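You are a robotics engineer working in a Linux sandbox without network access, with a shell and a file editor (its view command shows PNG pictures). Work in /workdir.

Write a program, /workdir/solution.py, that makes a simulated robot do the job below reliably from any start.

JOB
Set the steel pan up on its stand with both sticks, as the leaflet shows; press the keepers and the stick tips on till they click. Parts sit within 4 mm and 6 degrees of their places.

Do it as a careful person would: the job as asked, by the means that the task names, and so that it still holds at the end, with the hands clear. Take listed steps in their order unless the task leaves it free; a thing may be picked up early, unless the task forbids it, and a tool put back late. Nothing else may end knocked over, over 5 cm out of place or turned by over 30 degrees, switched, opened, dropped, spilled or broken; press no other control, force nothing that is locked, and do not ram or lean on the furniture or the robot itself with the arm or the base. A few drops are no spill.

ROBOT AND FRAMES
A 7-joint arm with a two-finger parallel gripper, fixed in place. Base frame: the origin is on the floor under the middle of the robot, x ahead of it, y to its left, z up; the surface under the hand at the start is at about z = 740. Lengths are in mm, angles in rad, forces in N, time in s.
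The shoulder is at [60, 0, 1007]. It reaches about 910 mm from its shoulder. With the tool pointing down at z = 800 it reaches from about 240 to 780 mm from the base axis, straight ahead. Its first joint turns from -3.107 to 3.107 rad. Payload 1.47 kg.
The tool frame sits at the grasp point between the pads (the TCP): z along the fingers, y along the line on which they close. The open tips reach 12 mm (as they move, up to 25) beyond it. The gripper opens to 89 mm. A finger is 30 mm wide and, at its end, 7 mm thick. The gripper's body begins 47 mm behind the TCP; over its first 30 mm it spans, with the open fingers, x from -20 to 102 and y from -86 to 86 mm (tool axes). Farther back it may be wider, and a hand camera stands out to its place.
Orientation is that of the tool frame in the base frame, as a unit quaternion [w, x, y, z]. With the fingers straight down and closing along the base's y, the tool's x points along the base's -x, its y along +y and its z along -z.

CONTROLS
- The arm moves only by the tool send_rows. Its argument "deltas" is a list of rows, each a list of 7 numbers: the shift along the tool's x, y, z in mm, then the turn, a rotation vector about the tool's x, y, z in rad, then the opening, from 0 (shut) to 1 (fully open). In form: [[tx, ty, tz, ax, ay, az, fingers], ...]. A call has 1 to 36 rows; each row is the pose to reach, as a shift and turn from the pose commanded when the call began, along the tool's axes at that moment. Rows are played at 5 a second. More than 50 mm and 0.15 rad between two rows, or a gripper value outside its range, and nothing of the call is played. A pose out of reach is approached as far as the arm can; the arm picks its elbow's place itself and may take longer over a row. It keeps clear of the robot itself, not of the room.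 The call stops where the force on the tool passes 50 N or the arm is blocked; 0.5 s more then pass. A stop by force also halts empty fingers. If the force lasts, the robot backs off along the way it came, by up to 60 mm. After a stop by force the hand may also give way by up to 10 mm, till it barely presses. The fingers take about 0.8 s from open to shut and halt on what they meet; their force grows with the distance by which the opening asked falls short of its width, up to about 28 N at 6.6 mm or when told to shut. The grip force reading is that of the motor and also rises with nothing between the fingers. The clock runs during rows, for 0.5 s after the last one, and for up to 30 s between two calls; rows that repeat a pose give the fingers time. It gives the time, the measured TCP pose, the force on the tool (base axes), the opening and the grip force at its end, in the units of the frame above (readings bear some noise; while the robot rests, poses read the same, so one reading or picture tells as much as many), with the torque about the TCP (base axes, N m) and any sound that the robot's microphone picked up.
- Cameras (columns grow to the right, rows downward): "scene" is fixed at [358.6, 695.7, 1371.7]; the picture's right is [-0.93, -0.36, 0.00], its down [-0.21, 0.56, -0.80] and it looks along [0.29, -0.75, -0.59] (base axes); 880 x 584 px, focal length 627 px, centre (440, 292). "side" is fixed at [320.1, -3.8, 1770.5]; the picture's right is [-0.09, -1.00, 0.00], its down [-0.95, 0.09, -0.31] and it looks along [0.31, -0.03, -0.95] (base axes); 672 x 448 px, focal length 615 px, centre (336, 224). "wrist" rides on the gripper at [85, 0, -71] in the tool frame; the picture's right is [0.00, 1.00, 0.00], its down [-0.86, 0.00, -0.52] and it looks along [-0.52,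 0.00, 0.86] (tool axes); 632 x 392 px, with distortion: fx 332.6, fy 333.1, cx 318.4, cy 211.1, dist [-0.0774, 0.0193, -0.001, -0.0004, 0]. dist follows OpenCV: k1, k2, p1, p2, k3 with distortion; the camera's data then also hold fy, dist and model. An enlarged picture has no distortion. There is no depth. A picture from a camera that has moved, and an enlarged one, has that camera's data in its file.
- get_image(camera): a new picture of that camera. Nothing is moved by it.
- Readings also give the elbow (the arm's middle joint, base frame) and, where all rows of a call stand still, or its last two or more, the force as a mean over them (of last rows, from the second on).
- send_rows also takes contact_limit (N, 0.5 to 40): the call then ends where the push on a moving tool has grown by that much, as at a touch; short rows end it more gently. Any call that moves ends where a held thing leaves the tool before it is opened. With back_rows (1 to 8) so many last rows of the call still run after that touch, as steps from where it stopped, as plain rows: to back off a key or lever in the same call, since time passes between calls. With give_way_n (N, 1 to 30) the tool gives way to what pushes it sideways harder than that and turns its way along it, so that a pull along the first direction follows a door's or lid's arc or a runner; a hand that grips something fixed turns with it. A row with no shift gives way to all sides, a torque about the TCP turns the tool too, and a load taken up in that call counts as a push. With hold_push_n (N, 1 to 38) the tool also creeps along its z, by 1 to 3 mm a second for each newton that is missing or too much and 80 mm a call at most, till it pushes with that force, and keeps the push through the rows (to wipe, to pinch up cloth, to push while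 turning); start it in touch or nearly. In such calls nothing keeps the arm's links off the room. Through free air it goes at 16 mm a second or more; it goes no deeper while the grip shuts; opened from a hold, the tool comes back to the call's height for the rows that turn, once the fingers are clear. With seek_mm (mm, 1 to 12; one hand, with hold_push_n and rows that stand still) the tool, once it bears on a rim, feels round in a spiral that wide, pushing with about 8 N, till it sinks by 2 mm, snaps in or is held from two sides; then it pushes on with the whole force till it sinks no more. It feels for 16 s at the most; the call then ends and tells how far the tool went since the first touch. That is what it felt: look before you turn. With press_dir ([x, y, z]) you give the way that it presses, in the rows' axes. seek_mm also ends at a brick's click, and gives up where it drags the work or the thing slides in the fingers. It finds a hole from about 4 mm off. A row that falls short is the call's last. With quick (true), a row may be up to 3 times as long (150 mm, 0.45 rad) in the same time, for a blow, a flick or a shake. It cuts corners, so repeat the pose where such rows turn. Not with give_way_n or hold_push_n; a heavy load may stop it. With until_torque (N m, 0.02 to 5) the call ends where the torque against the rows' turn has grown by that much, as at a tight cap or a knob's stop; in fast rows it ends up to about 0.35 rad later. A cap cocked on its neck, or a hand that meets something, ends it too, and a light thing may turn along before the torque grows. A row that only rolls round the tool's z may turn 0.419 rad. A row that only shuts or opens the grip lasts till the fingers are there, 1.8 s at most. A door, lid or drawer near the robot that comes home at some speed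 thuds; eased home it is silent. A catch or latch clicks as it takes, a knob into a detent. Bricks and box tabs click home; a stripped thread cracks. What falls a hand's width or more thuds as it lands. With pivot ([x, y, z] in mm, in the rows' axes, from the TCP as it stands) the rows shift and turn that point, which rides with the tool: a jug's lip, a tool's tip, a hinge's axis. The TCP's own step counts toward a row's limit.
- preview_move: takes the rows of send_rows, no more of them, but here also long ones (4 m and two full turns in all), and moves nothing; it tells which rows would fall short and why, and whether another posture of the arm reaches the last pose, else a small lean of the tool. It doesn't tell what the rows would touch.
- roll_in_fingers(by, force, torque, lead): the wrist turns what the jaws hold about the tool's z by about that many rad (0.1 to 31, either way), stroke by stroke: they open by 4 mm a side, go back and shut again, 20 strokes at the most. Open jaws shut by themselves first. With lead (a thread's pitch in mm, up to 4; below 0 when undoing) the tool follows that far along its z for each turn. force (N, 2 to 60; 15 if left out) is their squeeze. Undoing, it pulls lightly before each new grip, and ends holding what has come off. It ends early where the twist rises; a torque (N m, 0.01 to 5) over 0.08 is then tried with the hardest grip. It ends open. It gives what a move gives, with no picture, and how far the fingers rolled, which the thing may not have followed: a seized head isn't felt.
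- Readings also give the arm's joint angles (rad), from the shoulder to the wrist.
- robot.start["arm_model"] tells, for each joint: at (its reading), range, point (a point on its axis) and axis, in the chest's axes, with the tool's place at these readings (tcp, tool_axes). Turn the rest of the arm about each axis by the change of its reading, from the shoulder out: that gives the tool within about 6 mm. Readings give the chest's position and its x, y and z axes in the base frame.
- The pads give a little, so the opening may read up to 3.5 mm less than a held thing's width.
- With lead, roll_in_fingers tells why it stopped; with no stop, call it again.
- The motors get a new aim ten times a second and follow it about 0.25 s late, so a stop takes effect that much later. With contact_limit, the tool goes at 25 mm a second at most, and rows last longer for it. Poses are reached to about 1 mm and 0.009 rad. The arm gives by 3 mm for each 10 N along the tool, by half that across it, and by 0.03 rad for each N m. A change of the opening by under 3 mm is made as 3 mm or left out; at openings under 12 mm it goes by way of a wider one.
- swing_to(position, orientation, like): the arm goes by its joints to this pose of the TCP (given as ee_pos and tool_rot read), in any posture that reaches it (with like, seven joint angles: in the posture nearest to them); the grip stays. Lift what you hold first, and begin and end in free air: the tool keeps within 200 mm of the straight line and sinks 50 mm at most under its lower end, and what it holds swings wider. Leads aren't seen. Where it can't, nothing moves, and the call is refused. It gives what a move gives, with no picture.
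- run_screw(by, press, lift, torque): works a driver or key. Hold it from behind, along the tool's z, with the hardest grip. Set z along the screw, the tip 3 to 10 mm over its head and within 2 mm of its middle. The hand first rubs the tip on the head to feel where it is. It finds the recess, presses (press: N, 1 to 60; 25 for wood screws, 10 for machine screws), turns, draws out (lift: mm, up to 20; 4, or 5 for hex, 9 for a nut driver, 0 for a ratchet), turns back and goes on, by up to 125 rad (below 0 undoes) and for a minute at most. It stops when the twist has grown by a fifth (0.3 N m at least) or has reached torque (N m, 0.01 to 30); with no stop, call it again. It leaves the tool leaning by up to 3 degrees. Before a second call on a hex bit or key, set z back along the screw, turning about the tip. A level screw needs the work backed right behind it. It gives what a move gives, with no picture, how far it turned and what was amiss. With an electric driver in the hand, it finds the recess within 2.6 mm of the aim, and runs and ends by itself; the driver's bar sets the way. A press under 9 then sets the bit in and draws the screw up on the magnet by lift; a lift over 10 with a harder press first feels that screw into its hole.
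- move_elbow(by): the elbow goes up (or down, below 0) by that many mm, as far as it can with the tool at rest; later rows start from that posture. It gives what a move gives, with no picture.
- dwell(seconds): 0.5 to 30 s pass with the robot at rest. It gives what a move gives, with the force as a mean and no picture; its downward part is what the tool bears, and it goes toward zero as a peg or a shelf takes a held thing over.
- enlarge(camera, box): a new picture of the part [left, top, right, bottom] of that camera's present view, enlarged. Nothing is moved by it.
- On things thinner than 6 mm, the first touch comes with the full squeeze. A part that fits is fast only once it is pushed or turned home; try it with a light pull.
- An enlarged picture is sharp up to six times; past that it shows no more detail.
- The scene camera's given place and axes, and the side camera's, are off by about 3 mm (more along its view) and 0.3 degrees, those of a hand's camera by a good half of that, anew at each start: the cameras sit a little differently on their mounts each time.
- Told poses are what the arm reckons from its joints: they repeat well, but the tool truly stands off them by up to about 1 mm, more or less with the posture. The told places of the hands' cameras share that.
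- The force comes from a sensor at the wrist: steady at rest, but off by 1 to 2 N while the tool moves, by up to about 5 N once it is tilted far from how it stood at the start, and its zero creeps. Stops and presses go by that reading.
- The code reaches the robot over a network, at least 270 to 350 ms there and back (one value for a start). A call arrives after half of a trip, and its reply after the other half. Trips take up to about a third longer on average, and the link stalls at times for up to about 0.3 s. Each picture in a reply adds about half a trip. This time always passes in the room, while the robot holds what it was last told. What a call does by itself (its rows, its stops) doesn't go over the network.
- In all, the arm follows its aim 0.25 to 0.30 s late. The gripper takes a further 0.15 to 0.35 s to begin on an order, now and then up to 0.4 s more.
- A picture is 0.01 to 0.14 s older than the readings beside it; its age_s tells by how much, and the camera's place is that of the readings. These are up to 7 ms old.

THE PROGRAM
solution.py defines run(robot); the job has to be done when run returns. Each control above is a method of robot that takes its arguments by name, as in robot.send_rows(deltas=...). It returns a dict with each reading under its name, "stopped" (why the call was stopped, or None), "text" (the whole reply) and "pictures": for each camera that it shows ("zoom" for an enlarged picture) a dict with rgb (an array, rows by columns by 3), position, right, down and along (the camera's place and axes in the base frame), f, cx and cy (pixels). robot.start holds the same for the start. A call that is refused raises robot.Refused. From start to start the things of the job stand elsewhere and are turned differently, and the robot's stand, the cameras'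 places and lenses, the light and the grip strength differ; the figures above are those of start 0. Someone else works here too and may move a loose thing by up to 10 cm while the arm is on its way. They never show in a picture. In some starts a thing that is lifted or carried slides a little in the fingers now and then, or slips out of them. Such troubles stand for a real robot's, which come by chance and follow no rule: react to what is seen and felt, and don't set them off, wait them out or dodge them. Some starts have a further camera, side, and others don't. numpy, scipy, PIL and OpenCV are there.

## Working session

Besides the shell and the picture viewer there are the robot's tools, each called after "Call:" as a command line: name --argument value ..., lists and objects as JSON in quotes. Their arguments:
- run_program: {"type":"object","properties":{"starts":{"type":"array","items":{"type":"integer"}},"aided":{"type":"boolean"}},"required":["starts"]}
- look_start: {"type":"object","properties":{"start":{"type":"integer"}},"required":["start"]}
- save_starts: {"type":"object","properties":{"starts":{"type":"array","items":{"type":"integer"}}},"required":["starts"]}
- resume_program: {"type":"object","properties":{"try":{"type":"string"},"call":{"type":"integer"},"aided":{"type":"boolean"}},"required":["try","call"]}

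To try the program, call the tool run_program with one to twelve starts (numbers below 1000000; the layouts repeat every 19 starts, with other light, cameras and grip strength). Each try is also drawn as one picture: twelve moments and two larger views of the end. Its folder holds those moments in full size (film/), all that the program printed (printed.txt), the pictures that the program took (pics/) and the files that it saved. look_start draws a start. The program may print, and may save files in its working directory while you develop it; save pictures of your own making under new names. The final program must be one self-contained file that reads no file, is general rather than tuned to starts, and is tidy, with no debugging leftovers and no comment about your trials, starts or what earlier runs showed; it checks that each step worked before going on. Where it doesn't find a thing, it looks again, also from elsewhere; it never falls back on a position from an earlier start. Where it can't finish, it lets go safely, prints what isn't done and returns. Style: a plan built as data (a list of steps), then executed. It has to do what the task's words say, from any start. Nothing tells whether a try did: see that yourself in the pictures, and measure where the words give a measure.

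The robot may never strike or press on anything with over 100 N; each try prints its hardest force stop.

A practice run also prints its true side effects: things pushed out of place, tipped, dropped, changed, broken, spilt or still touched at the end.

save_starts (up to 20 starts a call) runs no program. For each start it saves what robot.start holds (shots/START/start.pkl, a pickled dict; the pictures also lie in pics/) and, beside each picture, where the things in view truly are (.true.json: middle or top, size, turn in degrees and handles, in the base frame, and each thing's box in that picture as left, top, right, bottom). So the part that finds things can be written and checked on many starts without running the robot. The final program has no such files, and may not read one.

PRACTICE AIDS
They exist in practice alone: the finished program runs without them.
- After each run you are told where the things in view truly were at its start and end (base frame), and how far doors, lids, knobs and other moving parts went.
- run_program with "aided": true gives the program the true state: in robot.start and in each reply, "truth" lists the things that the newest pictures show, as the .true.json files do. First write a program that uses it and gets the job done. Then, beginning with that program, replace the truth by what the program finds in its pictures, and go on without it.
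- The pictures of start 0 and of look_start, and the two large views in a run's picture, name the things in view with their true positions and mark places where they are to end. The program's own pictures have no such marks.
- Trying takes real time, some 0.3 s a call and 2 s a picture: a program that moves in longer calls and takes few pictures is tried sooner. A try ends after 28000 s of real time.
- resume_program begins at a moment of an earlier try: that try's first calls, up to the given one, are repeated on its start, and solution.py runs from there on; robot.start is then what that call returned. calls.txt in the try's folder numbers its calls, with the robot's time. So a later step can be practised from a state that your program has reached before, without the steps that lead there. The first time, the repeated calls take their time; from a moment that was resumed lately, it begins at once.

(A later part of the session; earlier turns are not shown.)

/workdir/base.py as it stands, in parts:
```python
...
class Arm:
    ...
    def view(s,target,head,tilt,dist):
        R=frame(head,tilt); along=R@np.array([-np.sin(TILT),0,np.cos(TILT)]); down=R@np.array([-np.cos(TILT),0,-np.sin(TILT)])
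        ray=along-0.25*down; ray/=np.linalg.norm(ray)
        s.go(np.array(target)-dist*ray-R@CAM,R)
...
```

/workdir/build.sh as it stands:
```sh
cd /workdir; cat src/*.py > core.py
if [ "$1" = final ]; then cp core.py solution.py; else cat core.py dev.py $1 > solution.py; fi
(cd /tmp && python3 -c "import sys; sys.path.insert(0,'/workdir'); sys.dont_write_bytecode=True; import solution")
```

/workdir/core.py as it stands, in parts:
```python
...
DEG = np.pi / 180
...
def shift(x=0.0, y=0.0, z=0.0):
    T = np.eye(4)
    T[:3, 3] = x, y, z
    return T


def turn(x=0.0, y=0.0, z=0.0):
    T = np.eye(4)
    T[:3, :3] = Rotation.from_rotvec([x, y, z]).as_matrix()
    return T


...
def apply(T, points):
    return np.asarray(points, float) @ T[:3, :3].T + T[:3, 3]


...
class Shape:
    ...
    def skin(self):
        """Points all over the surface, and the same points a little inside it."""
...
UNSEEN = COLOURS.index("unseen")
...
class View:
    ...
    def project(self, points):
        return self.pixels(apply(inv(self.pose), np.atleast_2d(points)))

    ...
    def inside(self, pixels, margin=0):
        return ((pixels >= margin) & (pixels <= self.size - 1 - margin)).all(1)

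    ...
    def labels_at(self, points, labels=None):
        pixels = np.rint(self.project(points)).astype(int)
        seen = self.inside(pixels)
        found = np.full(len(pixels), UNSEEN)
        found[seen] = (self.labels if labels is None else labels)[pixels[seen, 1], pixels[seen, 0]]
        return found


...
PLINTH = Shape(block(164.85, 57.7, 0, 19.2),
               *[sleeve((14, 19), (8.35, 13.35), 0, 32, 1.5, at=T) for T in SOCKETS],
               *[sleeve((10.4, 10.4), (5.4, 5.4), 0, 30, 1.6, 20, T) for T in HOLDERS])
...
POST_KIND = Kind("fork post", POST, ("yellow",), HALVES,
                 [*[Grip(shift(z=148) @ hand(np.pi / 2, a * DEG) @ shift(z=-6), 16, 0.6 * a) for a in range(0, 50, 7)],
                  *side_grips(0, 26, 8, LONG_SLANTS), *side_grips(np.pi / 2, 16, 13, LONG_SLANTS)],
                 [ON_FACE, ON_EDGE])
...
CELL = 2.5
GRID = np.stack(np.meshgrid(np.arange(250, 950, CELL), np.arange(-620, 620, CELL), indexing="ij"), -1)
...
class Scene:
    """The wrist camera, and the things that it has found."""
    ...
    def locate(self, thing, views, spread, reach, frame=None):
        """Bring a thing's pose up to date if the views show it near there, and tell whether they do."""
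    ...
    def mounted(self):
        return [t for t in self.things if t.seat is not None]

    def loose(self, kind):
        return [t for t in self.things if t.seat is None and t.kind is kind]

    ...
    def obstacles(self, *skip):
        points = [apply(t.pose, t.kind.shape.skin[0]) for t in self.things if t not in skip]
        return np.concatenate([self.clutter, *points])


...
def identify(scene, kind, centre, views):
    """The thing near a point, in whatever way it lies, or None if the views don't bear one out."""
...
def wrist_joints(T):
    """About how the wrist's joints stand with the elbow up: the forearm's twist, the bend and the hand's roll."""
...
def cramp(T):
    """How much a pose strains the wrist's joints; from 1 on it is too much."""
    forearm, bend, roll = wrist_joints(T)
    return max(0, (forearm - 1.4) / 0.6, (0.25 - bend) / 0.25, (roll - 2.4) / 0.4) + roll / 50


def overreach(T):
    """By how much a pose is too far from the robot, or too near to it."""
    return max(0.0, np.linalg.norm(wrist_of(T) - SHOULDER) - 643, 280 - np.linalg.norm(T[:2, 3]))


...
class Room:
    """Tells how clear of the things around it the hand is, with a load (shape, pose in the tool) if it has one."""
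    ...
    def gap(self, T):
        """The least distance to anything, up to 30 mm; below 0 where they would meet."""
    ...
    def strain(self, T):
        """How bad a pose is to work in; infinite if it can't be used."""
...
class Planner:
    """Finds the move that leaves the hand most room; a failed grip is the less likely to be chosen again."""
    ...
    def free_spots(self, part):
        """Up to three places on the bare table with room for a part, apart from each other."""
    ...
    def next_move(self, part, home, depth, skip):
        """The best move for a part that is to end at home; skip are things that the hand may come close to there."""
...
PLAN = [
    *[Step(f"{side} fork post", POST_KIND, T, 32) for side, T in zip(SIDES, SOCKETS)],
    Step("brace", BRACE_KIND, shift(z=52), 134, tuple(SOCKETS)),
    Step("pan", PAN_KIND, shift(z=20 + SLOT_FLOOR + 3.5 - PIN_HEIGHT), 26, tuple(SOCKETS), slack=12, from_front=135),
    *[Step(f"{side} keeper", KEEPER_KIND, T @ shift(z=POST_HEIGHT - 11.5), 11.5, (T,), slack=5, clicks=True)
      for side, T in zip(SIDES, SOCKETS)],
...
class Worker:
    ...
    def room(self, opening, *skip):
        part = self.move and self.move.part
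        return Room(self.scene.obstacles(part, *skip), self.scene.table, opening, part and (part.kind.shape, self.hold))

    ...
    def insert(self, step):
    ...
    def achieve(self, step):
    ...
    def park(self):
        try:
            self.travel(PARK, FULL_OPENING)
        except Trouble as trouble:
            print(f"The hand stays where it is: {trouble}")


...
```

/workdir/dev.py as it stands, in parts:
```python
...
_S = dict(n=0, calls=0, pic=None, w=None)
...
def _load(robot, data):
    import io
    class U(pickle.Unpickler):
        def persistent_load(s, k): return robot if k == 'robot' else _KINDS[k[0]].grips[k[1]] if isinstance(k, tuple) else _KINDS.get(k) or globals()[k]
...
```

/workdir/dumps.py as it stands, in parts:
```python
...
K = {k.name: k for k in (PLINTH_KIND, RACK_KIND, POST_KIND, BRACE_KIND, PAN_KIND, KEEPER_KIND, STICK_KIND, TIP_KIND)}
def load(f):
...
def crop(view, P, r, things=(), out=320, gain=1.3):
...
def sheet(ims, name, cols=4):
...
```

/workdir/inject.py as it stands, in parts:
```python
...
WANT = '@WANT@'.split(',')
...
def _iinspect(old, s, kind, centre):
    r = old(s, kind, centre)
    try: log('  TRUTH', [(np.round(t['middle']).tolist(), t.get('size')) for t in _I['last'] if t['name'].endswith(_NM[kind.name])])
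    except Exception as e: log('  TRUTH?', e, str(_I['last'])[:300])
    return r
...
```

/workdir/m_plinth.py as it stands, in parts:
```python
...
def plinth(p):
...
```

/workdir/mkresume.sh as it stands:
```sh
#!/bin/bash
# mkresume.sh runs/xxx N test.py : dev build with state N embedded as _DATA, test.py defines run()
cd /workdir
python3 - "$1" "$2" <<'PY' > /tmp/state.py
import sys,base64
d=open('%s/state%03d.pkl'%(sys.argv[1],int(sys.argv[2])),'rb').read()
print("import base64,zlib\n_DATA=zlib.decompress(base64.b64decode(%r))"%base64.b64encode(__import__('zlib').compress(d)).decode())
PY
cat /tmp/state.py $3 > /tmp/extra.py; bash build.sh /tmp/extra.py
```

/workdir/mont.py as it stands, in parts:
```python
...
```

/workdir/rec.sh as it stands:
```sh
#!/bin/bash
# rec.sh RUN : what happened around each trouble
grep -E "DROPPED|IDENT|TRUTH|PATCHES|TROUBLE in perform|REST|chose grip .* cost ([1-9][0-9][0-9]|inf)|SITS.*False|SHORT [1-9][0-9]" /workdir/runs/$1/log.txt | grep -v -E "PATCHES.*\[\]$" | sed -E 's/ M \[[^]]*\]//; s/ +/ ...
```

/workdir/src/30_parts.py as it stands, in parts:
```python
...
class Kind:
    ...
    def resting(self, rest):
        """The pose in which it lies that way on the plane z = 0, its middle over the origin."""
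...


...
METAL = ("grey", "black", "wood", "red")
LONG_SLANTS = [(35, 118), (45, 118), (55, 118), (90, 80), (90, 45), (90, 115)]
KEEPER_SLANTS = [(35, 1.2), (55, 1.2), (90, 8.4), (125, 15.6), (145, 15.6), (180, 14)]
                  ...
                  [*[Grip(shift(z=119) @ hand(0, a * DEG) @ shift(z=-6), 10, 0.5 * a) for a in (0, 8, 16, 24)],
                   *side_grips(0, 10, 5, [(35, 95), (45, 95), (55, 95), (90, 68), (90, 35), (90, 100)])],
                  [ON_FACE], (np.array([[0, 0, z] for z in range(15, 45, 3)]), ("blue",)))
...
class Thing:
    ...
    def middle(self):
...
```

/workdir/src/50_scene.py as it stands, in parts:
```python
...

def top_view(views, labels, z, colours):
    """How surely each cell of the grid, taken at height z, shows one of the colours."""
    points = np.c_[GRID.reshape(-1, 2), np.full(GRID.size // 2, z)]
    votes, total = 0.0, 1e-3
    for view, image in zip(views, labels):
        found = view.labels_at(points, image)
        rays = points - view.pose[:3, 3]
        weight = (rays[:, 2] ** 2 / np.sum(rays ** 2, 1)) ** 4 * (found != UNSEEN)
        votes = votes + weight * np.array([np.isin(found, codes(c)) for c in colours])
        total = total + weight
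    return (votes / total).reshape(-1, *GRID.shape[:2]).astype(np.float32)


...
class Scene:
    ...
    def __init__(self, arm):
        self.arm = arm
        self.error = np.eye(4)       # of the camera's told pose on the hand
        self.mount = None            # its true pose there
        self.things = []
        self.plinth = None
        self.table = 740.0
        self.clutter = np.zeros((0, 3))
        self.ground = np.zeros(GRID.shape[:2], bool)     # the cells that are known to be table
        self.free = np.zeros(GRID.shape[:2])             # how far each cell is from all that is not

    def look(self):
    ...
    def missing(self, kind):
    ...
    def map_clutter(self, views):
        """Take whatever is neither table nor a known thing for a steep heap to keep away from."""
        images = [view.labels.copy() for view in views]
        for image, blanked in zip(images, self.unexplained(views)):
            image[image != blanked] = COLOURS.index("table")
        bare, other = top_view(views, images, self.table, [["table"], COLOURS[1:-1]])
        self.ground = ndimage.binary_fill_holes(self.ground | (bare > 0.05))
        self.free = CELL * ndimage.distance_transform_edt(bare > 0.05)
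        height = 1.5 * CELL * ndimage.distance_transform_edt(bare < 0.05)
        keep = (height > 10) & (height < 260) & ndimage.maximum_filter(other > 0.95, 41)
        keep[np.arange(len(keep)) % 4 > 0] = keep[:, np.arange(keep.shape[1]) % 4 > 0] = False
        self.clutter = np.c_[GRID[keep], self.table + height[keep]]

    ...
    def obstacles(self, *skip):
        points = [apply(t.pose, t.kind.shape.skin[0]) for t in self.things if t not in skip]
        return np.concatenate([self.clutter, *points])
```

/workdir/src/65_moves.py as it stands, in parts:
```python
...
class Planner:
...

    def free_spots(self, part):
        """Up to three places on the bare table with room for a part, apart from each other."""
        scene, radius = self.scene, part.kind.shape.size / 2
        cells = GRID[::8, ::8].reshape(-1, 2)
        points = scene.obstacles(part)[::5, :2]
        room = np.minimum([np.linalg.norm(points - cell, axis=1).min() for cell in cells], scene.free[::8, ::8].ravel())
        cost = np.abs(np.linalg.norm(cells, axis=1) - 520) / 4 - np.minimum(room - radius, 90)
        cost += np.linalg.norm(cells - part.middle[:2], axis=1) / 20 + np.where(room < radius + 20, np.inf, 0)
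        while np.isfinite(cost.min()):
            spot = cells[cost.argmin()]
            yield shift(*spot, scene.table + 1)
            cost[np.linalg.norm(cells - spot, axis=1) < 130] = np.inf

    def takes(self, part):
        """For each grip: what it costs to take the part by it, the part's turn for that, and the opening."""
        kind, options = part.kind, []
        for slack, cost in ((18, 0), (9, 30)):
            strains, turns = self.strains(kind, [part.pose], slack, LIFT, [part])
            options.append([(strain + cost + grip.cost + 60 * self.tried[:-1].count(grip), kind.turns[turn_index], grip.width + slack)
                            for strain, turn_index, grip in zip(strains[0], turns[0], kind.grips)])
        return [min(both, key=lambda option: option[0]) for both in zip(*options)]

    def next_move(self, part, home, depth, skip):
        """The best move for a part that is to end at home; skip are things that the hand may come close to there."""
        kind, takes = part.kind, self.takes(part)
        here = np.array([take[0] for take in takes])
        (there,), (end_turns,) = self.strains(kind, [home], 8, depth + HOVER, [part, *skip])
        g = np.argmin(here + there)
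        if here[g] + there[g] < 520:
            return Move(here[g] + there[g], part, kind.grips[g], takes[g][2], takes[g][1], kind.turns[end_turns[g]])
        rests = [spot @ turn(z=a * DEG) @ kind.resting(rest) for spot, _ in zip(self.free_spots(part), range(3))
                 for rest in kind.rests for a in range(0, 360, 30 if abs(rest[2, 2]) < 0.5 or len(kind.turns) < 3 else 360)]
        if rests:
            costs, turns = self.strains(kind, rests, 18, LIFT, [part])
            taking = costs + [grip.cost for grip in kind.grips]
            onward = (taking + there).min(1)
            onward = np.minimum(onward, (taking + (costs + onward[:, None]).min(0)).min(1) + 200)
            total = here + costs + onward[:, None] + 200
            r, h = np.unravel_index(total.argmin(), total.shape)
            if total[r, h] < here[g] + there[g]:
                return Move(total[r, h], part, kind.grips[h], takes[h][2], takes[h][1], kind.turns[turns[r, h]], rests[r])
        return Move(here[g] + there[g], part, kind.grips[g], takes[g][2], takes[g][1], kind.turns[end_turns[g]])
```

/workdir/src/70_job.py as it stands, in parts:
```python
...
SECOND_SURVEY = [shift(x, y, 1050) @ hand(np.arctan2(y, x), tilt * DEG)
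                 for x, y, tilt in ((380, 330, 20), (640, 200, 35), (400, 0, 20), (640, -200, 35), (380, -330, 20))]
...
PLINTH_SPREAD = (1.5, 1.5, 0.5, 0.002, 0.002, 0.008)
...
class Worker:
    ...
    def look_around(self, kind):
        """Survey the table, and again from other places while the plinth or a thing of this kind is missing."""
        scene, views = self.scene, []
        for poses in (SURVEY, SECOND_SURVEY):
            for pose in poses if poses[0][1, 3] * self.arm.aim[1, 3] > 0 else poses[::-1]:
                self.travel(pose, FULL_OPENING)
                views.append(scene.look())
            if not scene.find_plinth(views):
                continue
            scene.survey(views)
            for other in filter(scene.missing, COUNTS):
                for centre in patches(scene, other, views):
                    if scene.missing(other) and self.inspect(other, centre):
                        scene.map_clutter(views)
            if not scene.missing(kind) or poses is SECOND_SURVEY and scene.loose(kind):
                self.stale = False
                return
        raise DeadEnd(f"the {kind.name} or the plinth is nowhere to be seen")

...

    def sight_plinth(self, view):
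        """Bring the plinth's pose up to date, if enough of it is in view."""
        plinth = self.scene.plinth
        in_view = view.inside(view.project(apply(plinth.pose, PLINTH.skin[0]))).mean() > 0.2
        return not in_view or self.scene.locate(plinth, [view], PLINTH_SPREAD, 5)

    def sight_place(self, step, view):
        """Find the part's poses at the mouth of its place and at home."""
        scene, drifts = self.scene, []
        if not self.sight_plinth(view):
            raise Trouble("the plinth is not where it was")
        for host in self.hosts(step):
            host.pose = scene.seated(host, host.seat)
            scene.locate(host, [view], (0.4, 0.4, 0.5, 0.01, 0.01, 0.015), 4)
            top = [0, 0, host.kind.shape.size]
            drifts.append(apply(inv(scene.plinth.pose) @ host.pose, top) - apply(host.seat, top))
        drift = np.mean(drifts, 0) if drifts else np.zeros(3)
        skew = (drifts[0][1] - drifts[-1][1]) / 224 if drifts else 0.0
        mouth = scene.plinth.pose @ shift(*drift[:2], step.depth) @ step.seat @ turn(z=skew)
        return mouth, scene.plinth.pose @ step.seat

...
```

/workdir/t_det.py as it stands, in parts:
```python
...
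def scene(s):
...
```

```bash
cd /workdir && chmod +x rec.sh && for s in 0 1 2; do echo == $s; ./rec.sh 022_start$s | head -12; done; cat > see.py <<'EOF'
"""see.py dump...: the inspected views with the identified thing drawn in"""
from dumps import *
ims = []
for f in sys.argv[1:]:
    s, vs, k, c = load('runs/' + f + '.pkl'); t = identify(s, k, c, vs)
    print(f, t and (t.middle, t.pose[2, :3], t.pose[:3, 2]))
    ims += [crop(v, t.middle if t else c, k.shape.size * .7 + 12, [(k.shape, t.pose)] if t else [], 300) for v in vs]
sheet(ims, '/tmp/a.png')
EOF
python3 see.py $(ls runs/022_start{0,1,2}/ident* | sort | awk -F/ '!s[$2]++' | sed 's/runs.//; s/.pkl//')
```

```text
== 0
DROPPED at [629 156 959]
 TROUBLE in perform the fork post has left the fingers
 PATCHES fork post [[654, 209, 816]]
 IDENT [16, 17, 18, 19] fork post near [654 209 816] -> (([652.3, 211.9, 823 ]), 'up', ([-0., 0., 1]), 'z axis', ([ 0., -0., 1])) 1.9s 0.93/231 0.52/-21 0.54/-7 0.35/-85 0.21/-132 0.34/-66 0.17/-158 0
 TRUTH? 'middle' [{'name': 'steel pan plinth', 'centre': [608, -43, 766], 'size': [330, 116, 52], 'yaw': -83, 'tilt': 0, 'foot_top_z': [740, 792]}, {'name': 'yellow fork post', 'centre': [652, 211, 82
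 SHORT 11.3
 SHORT 11.7
== 1
DROPPED at [620 135 952]
 TROUBLE in perform the fork post has left the fingers
 PATCHES fork post [[628, 109, 791]]
 IDENT [11, 12, 13, 14] fork post near [628 109 791] -> (([630.9, 108.6, 748 ]), 'up', ([-1., 0., 0]), 'z axis', ([ 0.14, -0.99, 0 ])) 1.9s 0.76/122 0.52/-5 0.93/206 0.64/-15 0.30/-45 0.29/-72 0.30/-6
 TRUTH? 'middle' [{'name': 'steel pan plinth', 'centre': [577, -22, 766], 'size': [330, 116, 52], 'yaw': -81, 'tilt': 0, 'foot_top_z': [740, 792]}, {'name': 'yellow fork post', 'centre': [710, 399, 83
 TROUBLE in perform the fork post can't be taken where it lies
 TROUBLE in perform the fork post can't be taken where it lies
 TROUBLE in perform the fork post can't be taken where it lies
 TROUBLE in perform the fork post can't be taken where it lies
 TROUBLE in perform the fork post can't be taken where it lies
 TROUBLE in perform the fork post can't be taken where it lies
 TROUBLE in perform the fork post can't be taken where it lies
== 2
DROPPED at [564 98 962]
 TROUBLE in perform the fork post has left the fingers
 PATCHES fork post [[622, 186, 763]]
 IDENT [16, 17, 18, 19] fork post near [622 186 763] -> (([620.9, 188.3, 754.4]), 'up', ([-1 , -0.03, 0.07]), 'z axis', ([0.94, 0.34, 0.07])) 1.8s 0.82/176 0.53/21 0.82/179 0.58/59 0.38/-70 0.37/-100 
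 TRUTH? 'middle' [{'name': 'steel pan plinth', 'centre': [569, -32, 766], 'size': [330, 116, 52], 'yaw': -83, 'tilt': 0, 'foot_top_z': [740, 792]}, {'name': 'yellow fork post', 'centre': [626, 191, 75
 TROUBLE in perform the fork post can't be taken where it lies
 TROUBLE in perform the fork post can't be taken where it lies
 TROUBLE in perform the fork post can't be taken where it lies
 TROUBLE in perform the fork post can't be taken where it lies
 TROUBLE in perform the fork post can't be taken where it lies
 TROUBLE in perform the fork post can't be taken where it lies
 TROUBLE in perform the fork post can't be taken where it lies
022_start0/ident016 (array([652.34, 211.9 , 823.  ]), array([-0.,  0.,  1.]), array([ 0., -0.,  1.]))
022_start1/ident011 (array([630.94, 108.59, 748.  ]), array([-1.,  0.,  0.]), array([ 0.14, -0.99,  0.  ]))
022_start2/ident016 (array([620.85, 188.32, 754.45]), array([-1.  , -0.03,  0.07]), array([0.94, 0.34, 0.07]))
```

View /tmp/a.png

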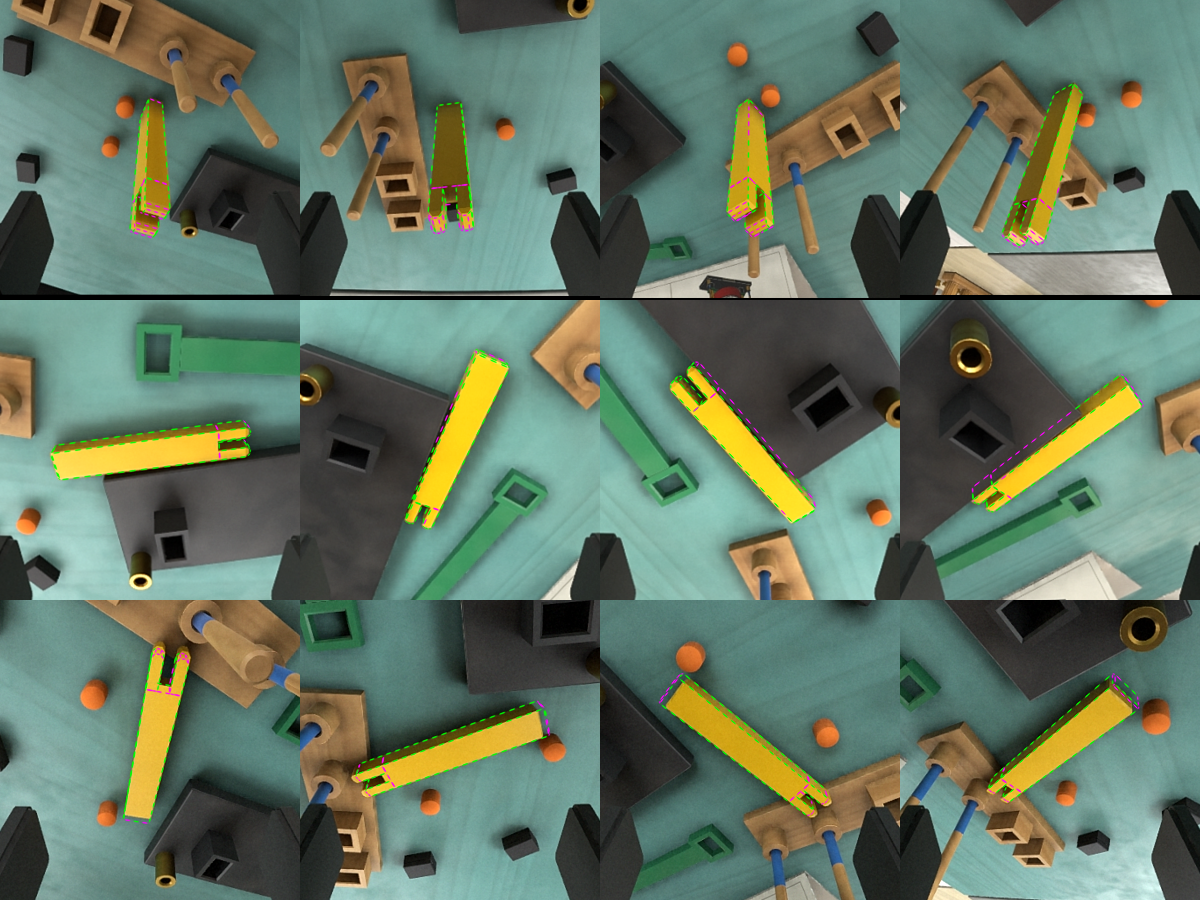

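```bash
cd /workdir && sed -i "s/np.round(t\['middle'\]).tolist(), t.get('size'))/t['centre'], t['tilt'])/" inject.py && cat >> dumps.py <<'EOF'
import io
def state(f):
    class U(pickle.Unpickler):
        def persistent_load(s, k): return None if k == 'robot' else K[k[0]].grips[min(k[1], len(K[k[0]].grips) - 1)] if isinstance(k, tuple) else K.get(k) or getattr(C, k)
        def find_class(s, m, n): return getattr(C, n) if n in ('Thing', 'Move') else super().find_class(m, n)
    d = U(open(f, 'rb')).load(); w = Worker.__new__(Worker); w.__dict__.update(d); w.scene = Scene(None); w.scene.__dict__.update(d['_scene']); return w
def why(room, T):
    r = []
    if T[2, 2] > -0.45: r.append('tilt')
    if abs(T[2, 1]) > .65: r.append('roll')
    if apply(T, room.tips)[:, 2].min() < room.table - 1.5: r.append('table')
    if overreach(T) >= 6: r.append('far')
    if cramp(T) >= 1: r.append('cramp')
    return '+'.join(r) or 'g%.0f' % room.gap(T)
def tool(T): return '%s t%.0f j%s' % (T[:3, 3].round().astype(int), np.arccos(-T[2, 2].clip(-1, 1)) / DEG, np.round(wrist_joints(T), 1))
EOF
cat > whyno.py <<'EOF'
from dumps import *
import glob, time
run, name = sys.argv[1:3]; f = sorted(glob.glob('runs/%s/state*.pkl' % run))[int(sys.argv[3]) if len(sys.argv) > 3 else -1]
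w = state(f); st = next(p for p in PLAN if p.name == name); sc = w.scene; k = st.kind; home = sc.plinth.pose @ st.seat
for part in sc.loose(k):
    print(f, part.middle, part.pose[2, :3])
    for g, grip in enumerate(k.grips):
        r = Room(sc.obstacles(part), sc.table, grip.width + 9)
        if len(k.turns) < 3: print('  ', g, *[why(r, part.pose @ T @ grip.pose) for T in k.turns], '->', *[why(r, home @ T @ grip.pose) for T in k.turns], end=' |')
        else: print('  ', g, *[why(r, P @ min(k.turns, key=lambda T: (min(r.strain(P @ T @ grip.pose), 1e5), (P @ T @ grip.pose)[2, 2] + abs((P @ T @ grip.pose)[2, 1]))) @ grip.pose) for P in (part.pose, home)], end=' |')
    t0 = time.time(); m = Planner(sc).next_move(part, home, st.depth, []); print('\n', m.cost, k.grips.index(m.grip), m.rest is not None and (m.rest[:3, 3], m.rest[2, :3]), '%.1fs' % (time.time() - t0))
EOF
python3 whyno.py 022_start1 "left fork post"; python3 whyno.py 022_start2 "left fork post"
```

```text
runs/022_start1/state116.pkl [630.68 109.86 748.14] [-1.  0.  0.]
   0 tilt+roll+table tilt+roll+table -> g30 cramp |   1 tilt+roll+table tilt+roll+table+far -> g30 cramp |   2 tilt+roll+table tilt+roll+table+far -> g30 cramp |   3 tilt+roll+table tilt+roll+table+far -> g30 cramp |   4 tilt+roll+table tilt+roll+table+far -> g30 cramp |   5 tilt+roll+table tilt+roll+table+far -> g30 cramp |   6 tilt+roll+table tilt+roll+table+far -> g30 cramp |   7 tilt+roll+table tilt+roll+table+far -> g30 far+cramp |   8 g-40 tilt+table+far -> g30 g30 |   9 g-40 tilt+table+far -> g30 g30 |   10 g-14 tilt+table+far -> g30 g30 |   11 g-14 tilt+table+far -> g30 g30 |   12 g-2 tilt+table+far+cramp -> g30 g30 |   13 g-2 tilt+table+far+cramp -> g30 g30 |   14 g-3 tilt+table+far+cramp -> tilt tilt |   15 g-3 tilt+table+far+cramp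 -> tilt tilt |   16 g-2 tilt+table+far+cramp -> tilt tilt |   17 g-2 tilt+table+far+cramp -> tilt tilt |   18 g-2 tilt+table+far+cramp -> tilt tilt |   19 g-2 tilt+table+far+cramp -> tilt tilt |   20 tilt+roll+table tilt+roll+table+far -> g30 cramp |   21 tilt+roll+table tilt+roll+table+far -> g30 g30 |   22 tilt+roll+table tilt+roll+table+far -> g30 far+cramp |   23 tilt+roll+table tilt+roll+table+far -> cramp far |   24 tilt+roll+table+cramp tilt+roll+table+far -> cramp far+cramp |   25 tilt+roll+table+cramp tilt+roll+table+far -> cramp far |   26 tilt+roll+table+cramp tilt+roll+table+far -> tilt+cramp tilt+far+cramp |   27 tilt+roll+table+cramp tilt+roll+table+far -> tilt+cramp tilt+far |   28 tilt+roll+table+cramp tilt+roll+table+far -> tilt+cramp tilt+far+cramp |   29 tilt+roll+table+cramp tilt+roll+table+far -> tilt+cramp tilt+far |   30 tilt+roll+table+cramp tilt+roll+table+far -> tilt+cramp tilt+far+cramp |   31 tilt+roll+table+cramp tilt+roll+table+far -> tilt+cramp tilt+far |
 inf 0 False 0.4s
runs/022_start2/state108.pkl [625.55 188.85 753.9 ] [-1.   -0.03  0.07]
   0 tilt+roll+table+far tilt+roll+table+far -> g30 cramp |   1 tilt+roll+table+far tilt+roll+table+far -> g30 cramp |   2 tilt+roll+table+far tilt+roll+table+far -> g30 cramp |   3 tilt+roll+table+far tilt+roll+table+far -> g30 cramp |   4 tilt+roll+table+far tilt+roll+table+far -> g30 cramp |   5 tilt+roll+table+far tilt+roll+table+far -> g30 cramp |   6 tilt+roll+table+far tilt+roll+table+far -> g30 cramp |   7 tilt+roll+table+far tilt+roll+table+far -> g30 far+cramp |   8 far tilt+table+far+cramp -> g30 g30 |   9 far+cramp tilt+table+far -> g30 g30 |   10 far tilt+table+far+cramp -> g30 g30 |   11 far+cramp tilt+table+far+cramp -> g30 g30 |   12 far tilt+table+far+cramp -> g30 g30 |   13 far+cramp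 tilt+table+far+cramp -> g30 g30 |   14 g-0 tilt+table+far+cramp -> tilt tilt |   15 cramp tilt+table+far+cramp -> tilt tilt |   16 g9 tilt+table+far+cramp -> tilt tilt |   17 cramp tilt+table+far+cramp -> tilt tilt |   18 g-10 tilt+table+far+cramp -> tilt tilt |   19 cramp tilt+table+far+cramp -> tilt tilt |   20 tilt+roll+table+far tilt+roll+table+far -> g30 cramp |   21 tilt+roll+table+far tilt+roll+table+far -> g30 g30 |   22 tilt+roll+table+far tilt+roll+table+far -> g30 far+cramp |   23 tilt+roll+table+far tilt+roll+table+far -> g30 far |   24 tilt+roll+table+far tilt+roll+table+far -> cramp far+cramp |   25 tilt+roll+table+far tilt+roll+table+far -> cramp far |   26 tilt+roll+table tilt+roll+table -> tilt+cramp tilt+far+cramp |   27 tilt+roll+table tilt+roll+table -> tilt+cramp tilt+far |   28 tilt+roll+table tilt+roll+table -> tilt+cramp tilt+far+cramp |   29 tilt+roll+table tilt+roll+table -> tilt+cramp tilt+far |   30 tilt+roll+table+far tilt+roll+table+far -> tilt+cramp tilt+far+cramp |   31 tilt+roll+table+far tilt+roll+table+far -> tilt+cramp tilt+far |
 inf 0 False 0.6s
```

```bash
cd /workdir && cat > /tmp/b.py <<'EOF'
import sys; sys.path.insert(0,'/workdir')
from dumps import *
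ims=[]
for f in ('runs/022_start1/state116.pkl','runs/022_start2/state108.pkl'):
    w=state(f); sc=w.scene; part=sc.loose(POST_KIND)[0]
    print([T[:3,3] for T in Planner(sc).free_spots(part)])
    im=np.dstack([np.clip(sc.free*2,0,255)]*2+[sc.ground*120]).astype(np.uint8)
    for p in sc.obstacles():
        i,j=np.rint((p[:2]-GRID[0,0])/CELL).astype(int)
        if 0<=i<im.shape[0] and 0<=j<im.shape[1]: im[i,j]=(0,255,255)
    ims.append(im[::-1,::-1])
cv2.imwrite('/tmp/a.png',np.hstack(ims))
EOF
python3 /tmp/b.py
```

```text
[array([ 710., -620.,  741.]), array([ 570., -620.,  741.]), array([ 770., -500.,  741.])]
[array([ 670., -600.,  741.]), array([630., 460., 741.]), array([ 770., -480.,  741.])]
```

View /tmp/a.png

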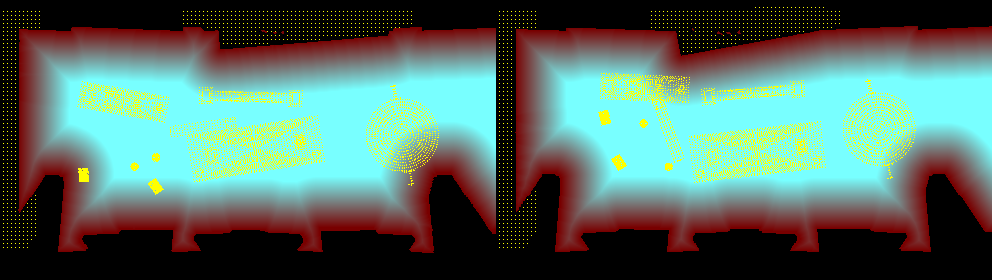

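```bash
cd /workdir && python3 - <<'EOF'
p='src/50_scene.py'; s=open(p).read()
s=s.replace("""        self.free = np.zeros(GRID.shape[:2])             # how far each cell is from all that is not
""","").replace("""        self.free = CELL * ndimage.distance_transform_edt(bare > 0.05)
""","")
s=s.replace('''def top_view(''','''def cells_of(points):
    """The grid's indices of the cells under these points."""
    index = np.rint((points[..., :2] - GRID[0, 0]) / CELL).astype(int)
    return tuple(np.moveaxis(np.clip(index, 0, np.array(GRID.shape[:2]) - 1), -1, 0))


def top_view(''')
s=s.replace('''        return np.concatenate([self.clutter, *points])
''','''        return np.concatenate([self.clutter, *points])

    def clearance(self, part):
        """How far each cell is from the table's edge and from all things but the part."""
        free = self.ground.copy()
        free[cells_of(self.obstacles(part))] = free[[0, -1]] = free[:, [0, -1]] = False
        return CELL * ndimage.distance_transform_edt(free)
''')
open(p,'w').write(s)
p='src/65_moves.py'; s=open(p).read()
a=s.index('    def free_spots'); b=s.index('    def takes')
s=s[:a]+'''    def rests(self, part):
        """Poses in which a part could be laid on the bare table: a few roomy spots for each way and direction."""
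        kind, clearance, spots = part.kind, self.scene.clearance(part), GRID[::6, ::6].reshape(-1, 2)
        remote = np.abs(np.linalg.norm(spots, axis=1) - 520) / 6 + np.linalg.norm(spots - part.middle[:2], axis=1) / 20
        for rest, angle in product(kind.rests, range(0, 360, 30)):
            if angle and abs(rest[2, 2]) > 0.5 and len(kind.turns) > 2:
                continue
            pose = turn(z=angle * DEG) @ kind.resting(rest)
            room = clearance[cells_of(spots[:, None] + apply(pose, kind.shape.skin[0][::3])[:, :2])].min(1)
            cost = np.where(room > 20, remote - np.minimum(room, 70), np.inf)
            for _ in range(3):
                if np.isfinite(cost.min()):
                    spot = spots[cost.argmin()]
                    yield shift(*spot, self.scene.table + 1) @ pose
                    cost[np.linalg.norm(spots - spot, axis=1) < 130] = np.inf

'''+s[b:]
a=s.index('        rests = [spot'); b=s.index('        if rests:')
s=s[:a]+'        rests = list(self.rests(part))\n'+s[b:]
open(p,'w').write(s)
p='src/30_parts.py'; s=open(p).read()
s=s.replace("(90, 80), (90, 45), (90, 115)]","(90, 80), (90, 45), (90, 115), (90, 14), (90, 148)]").replace("(90, 68), (90, 35), (90, 100)]","(90, 68), (90, 35), (90, 100), (90, 10), (90, 125)]")
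open(p,'w').write(s)
p='src/70_job.py'; s=open(p).read()
s=s.replace('''            if not scene.missing(kind) or poses is SECOND_SURVEY and scene.loose(kind):''','''            in_order = not scene.missing(kind) and all(part.pose[2, 2] > 0.9 for part in scene.loose(kind))
            if in_order or poses is SECOND_SURVEY and scene.loose(kind):''').replace("while the plinth or a thing of this kind is missing.","unless the things of this kind all stand ready.")
open(p,'w').write(s)
EOF
bash build.sh; python3 whyno.py 022_start1 "left fork post" | tail -1; python3 whyno.py 022_start2 "left fork post" | tail -1; grep -n "STATE" runs/022_start1/log.txt | head -5;  grep -n "STATE" runs/022_start2/log.txt | head -7
```

```text
 589.8756101907362 21 (array([573., 340., 749.]), array([-1.,  0.,  0.])) 2.1s
 544.1079367986279 16 (array([407., 250., 749.]), array([-1.,  0.,  0.])) 2.0s
5:STATE 4 perform
33:STATE 17 insert
44:STATE 20 recover
50:STATE 22 perform
94:STATE 44 insert
5:STATE 4 perform
33:STATE 17 insert
54:STATE 25 perform
71:STATE 32 insert
82:STATE 35 recover
88:STATE 37 perform
118:STATE 52 recover
```

```bash
cd /workdir && cat > res.sh <<'EOF'
#!/bin/bash
# res.sh RUN STATE NSTEPS [drop list] : dev build that goes on from a saved state
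cd /workdir; sed "s/@WANT@/${4:-none}/" inject.py | sed "s/for w in WANT\]/for w in WANT if w != 'none']/" > /tmp/t1.py
cat >> /tmp/t1.py <<PY

def run(robot):
    w = _load(robot, _DATA); _S['n'] = 0
    left = [s for s in PLAN if not any(np.allclose(t.seat, s.seat) for t in w.scene.mounted())][:$3]
    while left and w.achieve(left[0]): left.pop(0)
    w.park(); print('left', [s.name for s in left])
PY
bash mkresume.sh runs/$1 $2 /tmp/t1.py
EOF
chmod +x res.sh; ./res.sh 022_start1 22 2
```

```text
(no output)
```

Call:
resume_program --try "022_start1" --call 22 --aided true

```text
start 1: the program ran to its end; ended at 476 s after 178 calls; force stops 0; side effects: none; picture: runs/023_start1/film.png
truly, at the start (base frame, mm): steel pan plinth middle [577.0, -22.0, 766.0], turned -81.0 degrees; yellow fork post middle [710.0, 399.0, 835.0], turned -100.0 degrees; pan stick middle [689.0, 276.0, 819.0], turned -100.0 degrees; yellow fork post middle [700.0, 340.0, 835.0], turned -100.0 degrees; pan stick middle [679.0, 222.0, 819.0], turned -100.0 degrees; green brace middle [708.0, -10.0, 746.0], turned -92.0 degrees; steel pan middle [612.0, -389.0, 791.0], turned 11.0 degrees; black keeper middle [511.0, 409.0, 748.0], turned -86.0 degrees; orange stick tip middle [533.0, 281.0, 750.0], turned -91.0 degrees; black keeper middle [483.0, 229.0, 748.0], turned -53.0 degrees; orange stick tip middle [556.0, 228.0, 750.0], turned -119.0 degrees
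truly, at the end (base frame, mm): steel pan plinth middle [577.0, -22.0, 766.0], turned -81.0 degrees; yellow fork post middle [560.0, 88.0, 843.0], turned -81.0 degrees; pan stick middle [689.0, 276.0, 819.0], turned -100.0 degrees; yellow fork post middle [595.0, -133.0, 843.0], turned -81.0 degrees; pan stick middle [679.0, 222.0, 819.0], turned -100.0 degrees; green brace middle [708.0, -10.0, 746.0], turned -92.0 degrees; steel pan middle [612.0, -389.0, 791.0], turned 11.0 degrees; black keeper middle [511.0, 409.0, 748.0], turned -86.0 degrees; orange stick tip middle [533.0, 281.0, 750.0], turned -91.0 degrees; black keeper middle [483.0, 229.0, 748.0], turned -53.0 degrees; orange stick tip middle [556.0, 228.0, 750.0], turned -119.0 degrees
right fork post: the plinth is not where it was
right fork post: the plinth is not where it was
right fork post: the plinth is not where it was
left []
```

```bash
cd /workdir && ./rec.sh 023_start1; grep -E "see.*(plinth|post)" runs/023_start1/log.txt | sed -E 's/ +/ /g' | cut -c1-120 | head -40
```

```text
 PATCHES fork post [[628, 109, 791]]
 IDENT [4, 5, 6, 7] fork post near [628 109 791] -> (([631 , 108.6, 748 ]), 'up', ([-1., 0., 0]), 'z axis', ([ 0.14, -0.99, 0 ])) 2.3s 0.76/127 0.61/-20 0.94/204 0.54/8 0.34/-47 0.33/-73 0.31/-55 0.20
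 TRUTH [([710, 399, 835], 0), ([632, 109, 748], 90)]
 chose grip 20 cost 588 [621 178 766] tilt 0 cam +0.0 j [0 0.8 1.7] over 0 -> REST up [-1 0 0] [340 260 767] tilt 0 cam +0.0 j [0 0.4 0.2] over 0
 IDENT [16, 17, 18, 19] fork post near [400 295 746] -> (([399.9, 295.2, 748 ]), 'up', ([-1., -0., -0]), 'z axis', ([ 0.86, 0.51, -0 ])) 2.1s 0.95/246 0.77/136 0.53/24 0.64/55 0.53/-3 0.00/0 0.20/-102
 TRUTH [([710, 399, 835], 0), ([400, 296, 748], 90)]
 chose grip 12 cost 159 [453 327 770] tilt 35 cam -0.6 j [0.1 1.6 0.1] over 0 -> seat [ 591 -110 904] tilt 55 cam +0.8 j [1.1 1.1 2.2] over 0
 TROUBLE in perform the plinth is not where it was
 chose grip 12 cost 160 [453 329 770] tilt 35 cam -0.6 j [0.1 1.6 0.1] over 0 -> seat [ 591 -110 904] tilt 55 cam +0.8 j [1.1 1.1 2.2] over 0
 SHORT 27.5
 TROUBLE in perform the plinth is not where it was
 chose grip 12 cost 219 [453 329 770] tilt 35 cam -0.6 j [0.1 1.6 0.1] over 0 -> seat [ 591 -110 904] tilt 55 cam +0.8 j [1.1 1.1 2.2] over 0
 TROUBLE in perform the plinth is not where it was
 chose grip 12 cost 280 [454 329 769] tilt 35 cam -0.6 j [0.1 1.6 0.1] over 0 -> seat [ 591 -110 904] tilt 55 cam +0.8 j [1.1 1.1 2.2] over 0
 see [13] fork post OK [-0.1 0.9 1.5] [ 0.3 -0. -0. ] sup 1.00 col 0.97 at [620.3 190.5 747.9]
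 see [14] fork post OK [ 0.1 -0. 0.5] [ 0. -0. 0.] sup 1.00 col 0.96 at [620.3 189.9 747.8]
 see [15] fork post OK [ 0.8 0.1 -1.4] [0.2 0. 0. ] sup 0.98 col 0.76 at [326.5 252.5 785. ]
 see [20] fork post OK [0.2 1.2 0.1] [0.3 0. 0. ] sup 0.93 col 0.73 at [328. 253.9 747.8]
 see [21] fork post OK [ 0.1 0.1 -0.3] [0. 0. 0.] sup 0.92 col 0.24 at [327.7 253.8 747.7]
 see [22] fork post OK [-0.7 -0.2 -0.6] [ 0.1 0.3 -0. ] sup 0.94 col 0.92 at [ 593.4 -131.4 809.1]
 see [22] plinth OK [ 0. -0.3 -0. ] [ 0. 0. -0.] sup 0.79 col 0.67 at [576.8 -21. 740. ]
 see [23] fork post OK [-1.3 0.5 -1.3] [ 0.1 0.3 -0.1] sup 0.94 col 0.92 at [ 594.4 -132. 801.3]
 see [23] plinth NO [ 2. -0.3 0. ] [ 0. 0. -0.1] sup 0.45 col -1.00 at [576.8 -21. 740. ]
 see [24] fork post OK [-0.3 0.2 -1.2] [0.2 0.1 0.1] sup 0.97 col 0.28 at [328. 255. 785.]
 see [33] fork post OK [ 0. -0.6 -0.7] [-0. 0. -0.] sup 0.91 col 0.76 at [328.3 254.3 747.6]
 see [34] fork post OK [ 0. -0.2 0. ] [0. 0.1 0. ] sup 0.92 col 0.25 at [328.4 254.2 747.6]
 see [35] fork post OK [-0.3 -1.1 -0.2] [-0.4 0.1 -0.2] sup 0.94 col 0.91 at [ 594.6 -131.3 810.2]
 see [35] plinth OK [ 1.8 -0.1 0. ] [ 0. 0. -0.] sup 0.59 col 0.56 at [577.1 -22.8 740. ]
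 see [36] fork post OK [-0.2 -0.6 0.2] [-0.3 0.1 -0.2] sup 0.92 col 0.92 at [ 596. -133. 802.5]
 see [36] plinth OK [ 0.2 0.1 -0. ] [0. 0. 0.] sup 0.82 col 0.57 at [577.2 -23.1 740. ]
 see [37] fork post OK [-0.9 -0.6 -0.1] [-0.3 0.2 -0.2] sup 0.97 col 0.94 at [ 595.3 -133.5 802.3]
 see [37] plinth NO [-0.5 -0.2 -0. ] [-0. -0. -0.1] sup 0.51 col -1.00 at [577.2 -23.1 740. ]
 see [38] fork post OK [ 0.1 -0.4 -0. ] [-0.2 -0.1 -0.1] sup 0.97 col 0.27 at [327.4 254.6 785.8]
 see [47] fork post OK [ 0.1 -0.3 -0.6] [ 0.1 -0. 0. ] sup 0.93 col 0.79 at [328.6 254.5 748.1]
 see [48] fork post OK [ 0.1 -0.3 -0.1] [0. 0. 0.] sup 0.92 col 0.32 at [328.7 254.1 748. ]
 see [49] fork post OK [-0.2 0.3 -0.3] [-0. 0.2 -0.1] sup 0.94 col 0.92 at [ 595.1 -130.5 810.5]
 see [49] plinth NO [1.9 0.2 0. ] [-0. 0. 0.] sup 0.31 col -1.00 at [576.6 -21.2 740. ]
 see [50] fork post OK [ 0.3 1.5 -1. ] [0. 0.1 0.2] sup 0.95 col 0.28 at [328.5 254.1 785.8]
 see [59] fork post OK [ 0. -0.4 -1.1] [ 0.2 -0. 0. ] sup 0.93 col 0.82 at [329.8 253.7 747.7]
 see [60] fork post OK [-0.1 -0.1 -0.4] [ 0. 0. -0.] sup 0.94 col 0.34 at [329.5 253.4 747.7]
 see [61] fork post OK [-0.3 0.1 -0.9] [ 0. 0.1 -0.1] sup 0.92 col 0.90 at [ 594.4 -131.3 809.9]
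 see [61] plinth OK [ 1.7 -0.1 -0. ] [-0. 0. -0.] sup 0.70 col 0.50 at [577. -22.8 740. ]
 see [62] fork post OK [-1. 0.7 -0.8] [ 0.2 0.2 -0.1] sup 0.94 col 0.90 at [ 594.4 -133.6 802.3]
 see [62] plinth OK [-0.2 -0.3 -0. ] [ 0. 0. -0.1] sup 0.57 col 0.50 at [576.7 -22.7 740. ]
 see [63] plinth OK [-0. 0.4 -0.1] [-0. 0. 0.] sup 0.80 col 0.67 at [577.1 -22.6 740. ]
 see [63] fork post OK [ 0.2 -0.1 -1.4] [ 0.1 0.2 -0.1] sup 0.92 col 0.96 at [ 594.8 -133.4 758.6]
 see [64] fork post OK [-0.2 -0.4 -0.1] [-0.2 -0.2 0.2] sup 0.96 col 0.91 at [709.3 399.1 751.8]
 see [65] fork post OK [ 0.1 0.2 -0.2] [-0. -0. -0.] sup 0.86 col 0.82 at [709.4 399. 751.6]
 see [66] fork post OK [-0.2 1.8 -1.3] [ 0.4 -0.1 -0.3] sup 0.86 col 0.97 at [561. 87.9 808.5]
 see [66] plinth OK [-1.1 -0.6 -1.2] [ 0. 0.1 -0.1] sup 0.94 col 0.92 at [576.3 -21.6 740. ]
 see [67] fork post OK [-0.2 2. -1.5] [0.5 0.1 0.2] sup 0.86 col 0.97 at [559. 88.8 801.8]
 see [67] plinth OK [ 0.2 0.4 -1.1] [ 0. 0.1 -0. ] sup 0.93 col 0.91 at [576.7 -21.7 740. ]
 see [68] plinth OK [-0.3 -0.3 -1.2] [0. 0.1 0. ] sup 0.94 col 0.89 at [576.4 -21.5 740. ]
 see [68] fork post OK [ 0.3 0.4 -0.8] [-0.1 0.2 -0.2] sup 0.90 col 0.97 at [559.2 88.8 759.2]
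```

```bash
cd /workdir && python3 mont.py /tmp/a.png 2 900 runs/023_start1/o049.jpg runs/023_start1/o061.jpg
```

```text
(no output)
```

View /tmp/a.png

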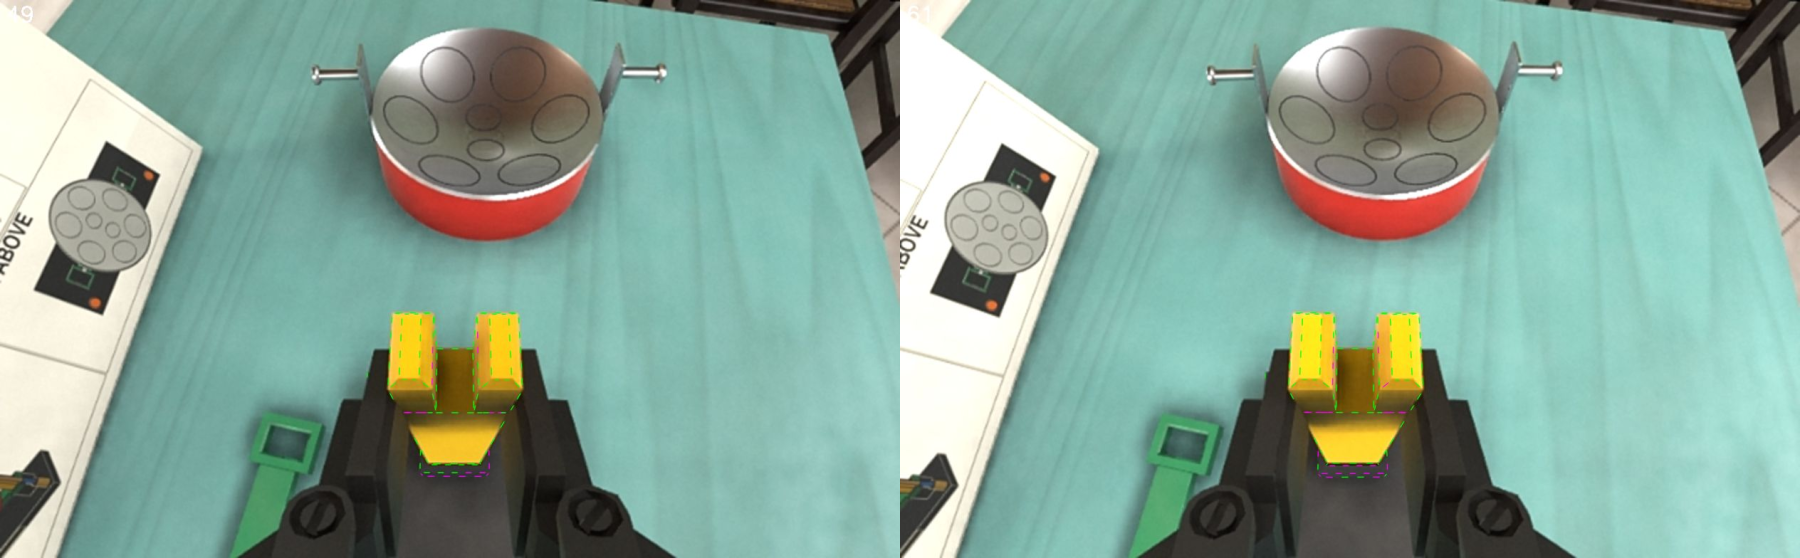

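```bash
cd /workdir && python3 - <<'EOF'
p='src/70_job.py'; s=open(p).read()
a=s.index('    def sight_plinth'); b=s.index('    def sight_place')
s=s[:a]+'''    def sight_plinth(self, view):
        """Bring the plinth's pose up to date; false only if it ought to show well in this view and doesn't."""
        plinth = self.scene.plinth
        points = apply(plinth.pose, PLINTH.skin[0])
        return (view.inside(view.project(points)).mean() < 0.2 or self.scene.locate(plinth, [view], PLINTH_SPREAD, 5)
                or (view.labels_at(points) != UNSEEN).mean() < 0.25)

'''+s[b:]
open(p,'w').write(s)
EOF
./res.sh 022_start2 37 1
```

```text
(no output)
```

Call:
resume_program --try "022_start2" --call 37 --aided true

```text
start 2: the program ran to its end; ended at 865 s after 313 calls; force stops 0; side effects: none; picture: runs/024_start2/film.png
truly, at the start (base frame, mm): steel pan plinth middle [569.0, -32.0, 766.0], turned -83.0 degrees; yellow fork post middle [733.0, 338.0, 835.0], turned -93.0 degrees; pan stick middle [727.0, 213.0, 819.0], turned -93.0 degrees; yellow fork post middle [730.0, 278.0, 835.0], turned -93.0 degrees; pan stick middle [724.0, 159.0, 819.0], turned -93.0 degrees; green brace middle [717.0, -22.0, 746.0], turned -85.0 degrees; steel pan middle [625.0, -338.0, 791.0], turned 13.0 degrees; black keeper middle [542.0, 314.0, 748.0], turned -57.0 degrees; orange stick tip middle [640.0, 251.0, 750.0], turned -69.0 degrees; black keeper middle [655.0, 350.0, 748.0], turned -75.0 degrees; orange stick tip middle [531.0, 189.0, 750.0], turned -76.0 degrees
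truly, at the end (base frame, mm): steel pan plinth middle [545.0, 103.0, 766.0], turned -75.0 degrees; yellow fork post middle [517.0, 212.0, 843.0], turned 105.0 degrees; pan stick middle [727.0, 213.0, 819.0], turned -93.0 degrees; yellow fork post middle [573.0, -5.0, 843.0], turned -75.0 degrees; pan stick middle [729.0, 158.0, 820.0], turned -104.0 degrees; green brace middle [717.0, -22.0, 746.0], turned -85.0 degrees; steel pan middle [625.0, -338.0, 791.0], turned 13.0 degrees; black keeper middle [545.0, 315.0, 748.0], turned -57.0 degrees; orange stick tip middle [640.0, 251.0, 750.0], turned -69.0 degrees; black keeper middle [655.0, 350.0, 748.0], turned -75.0 degrees; orange stick tip middle [508.0, 274.0, 750.0], turned -67.0 degrees
left fork post: the fork post is not where it was
left fork post: the fork post is not where it was
left fork post: the fork post is not where it was
left fork post: the fork post has left the fingers
left fork post: the fork post has left the fingers
left fork post: the left fork post doesn't go in
Putting it back: the fork post has left the fingers
left []
```

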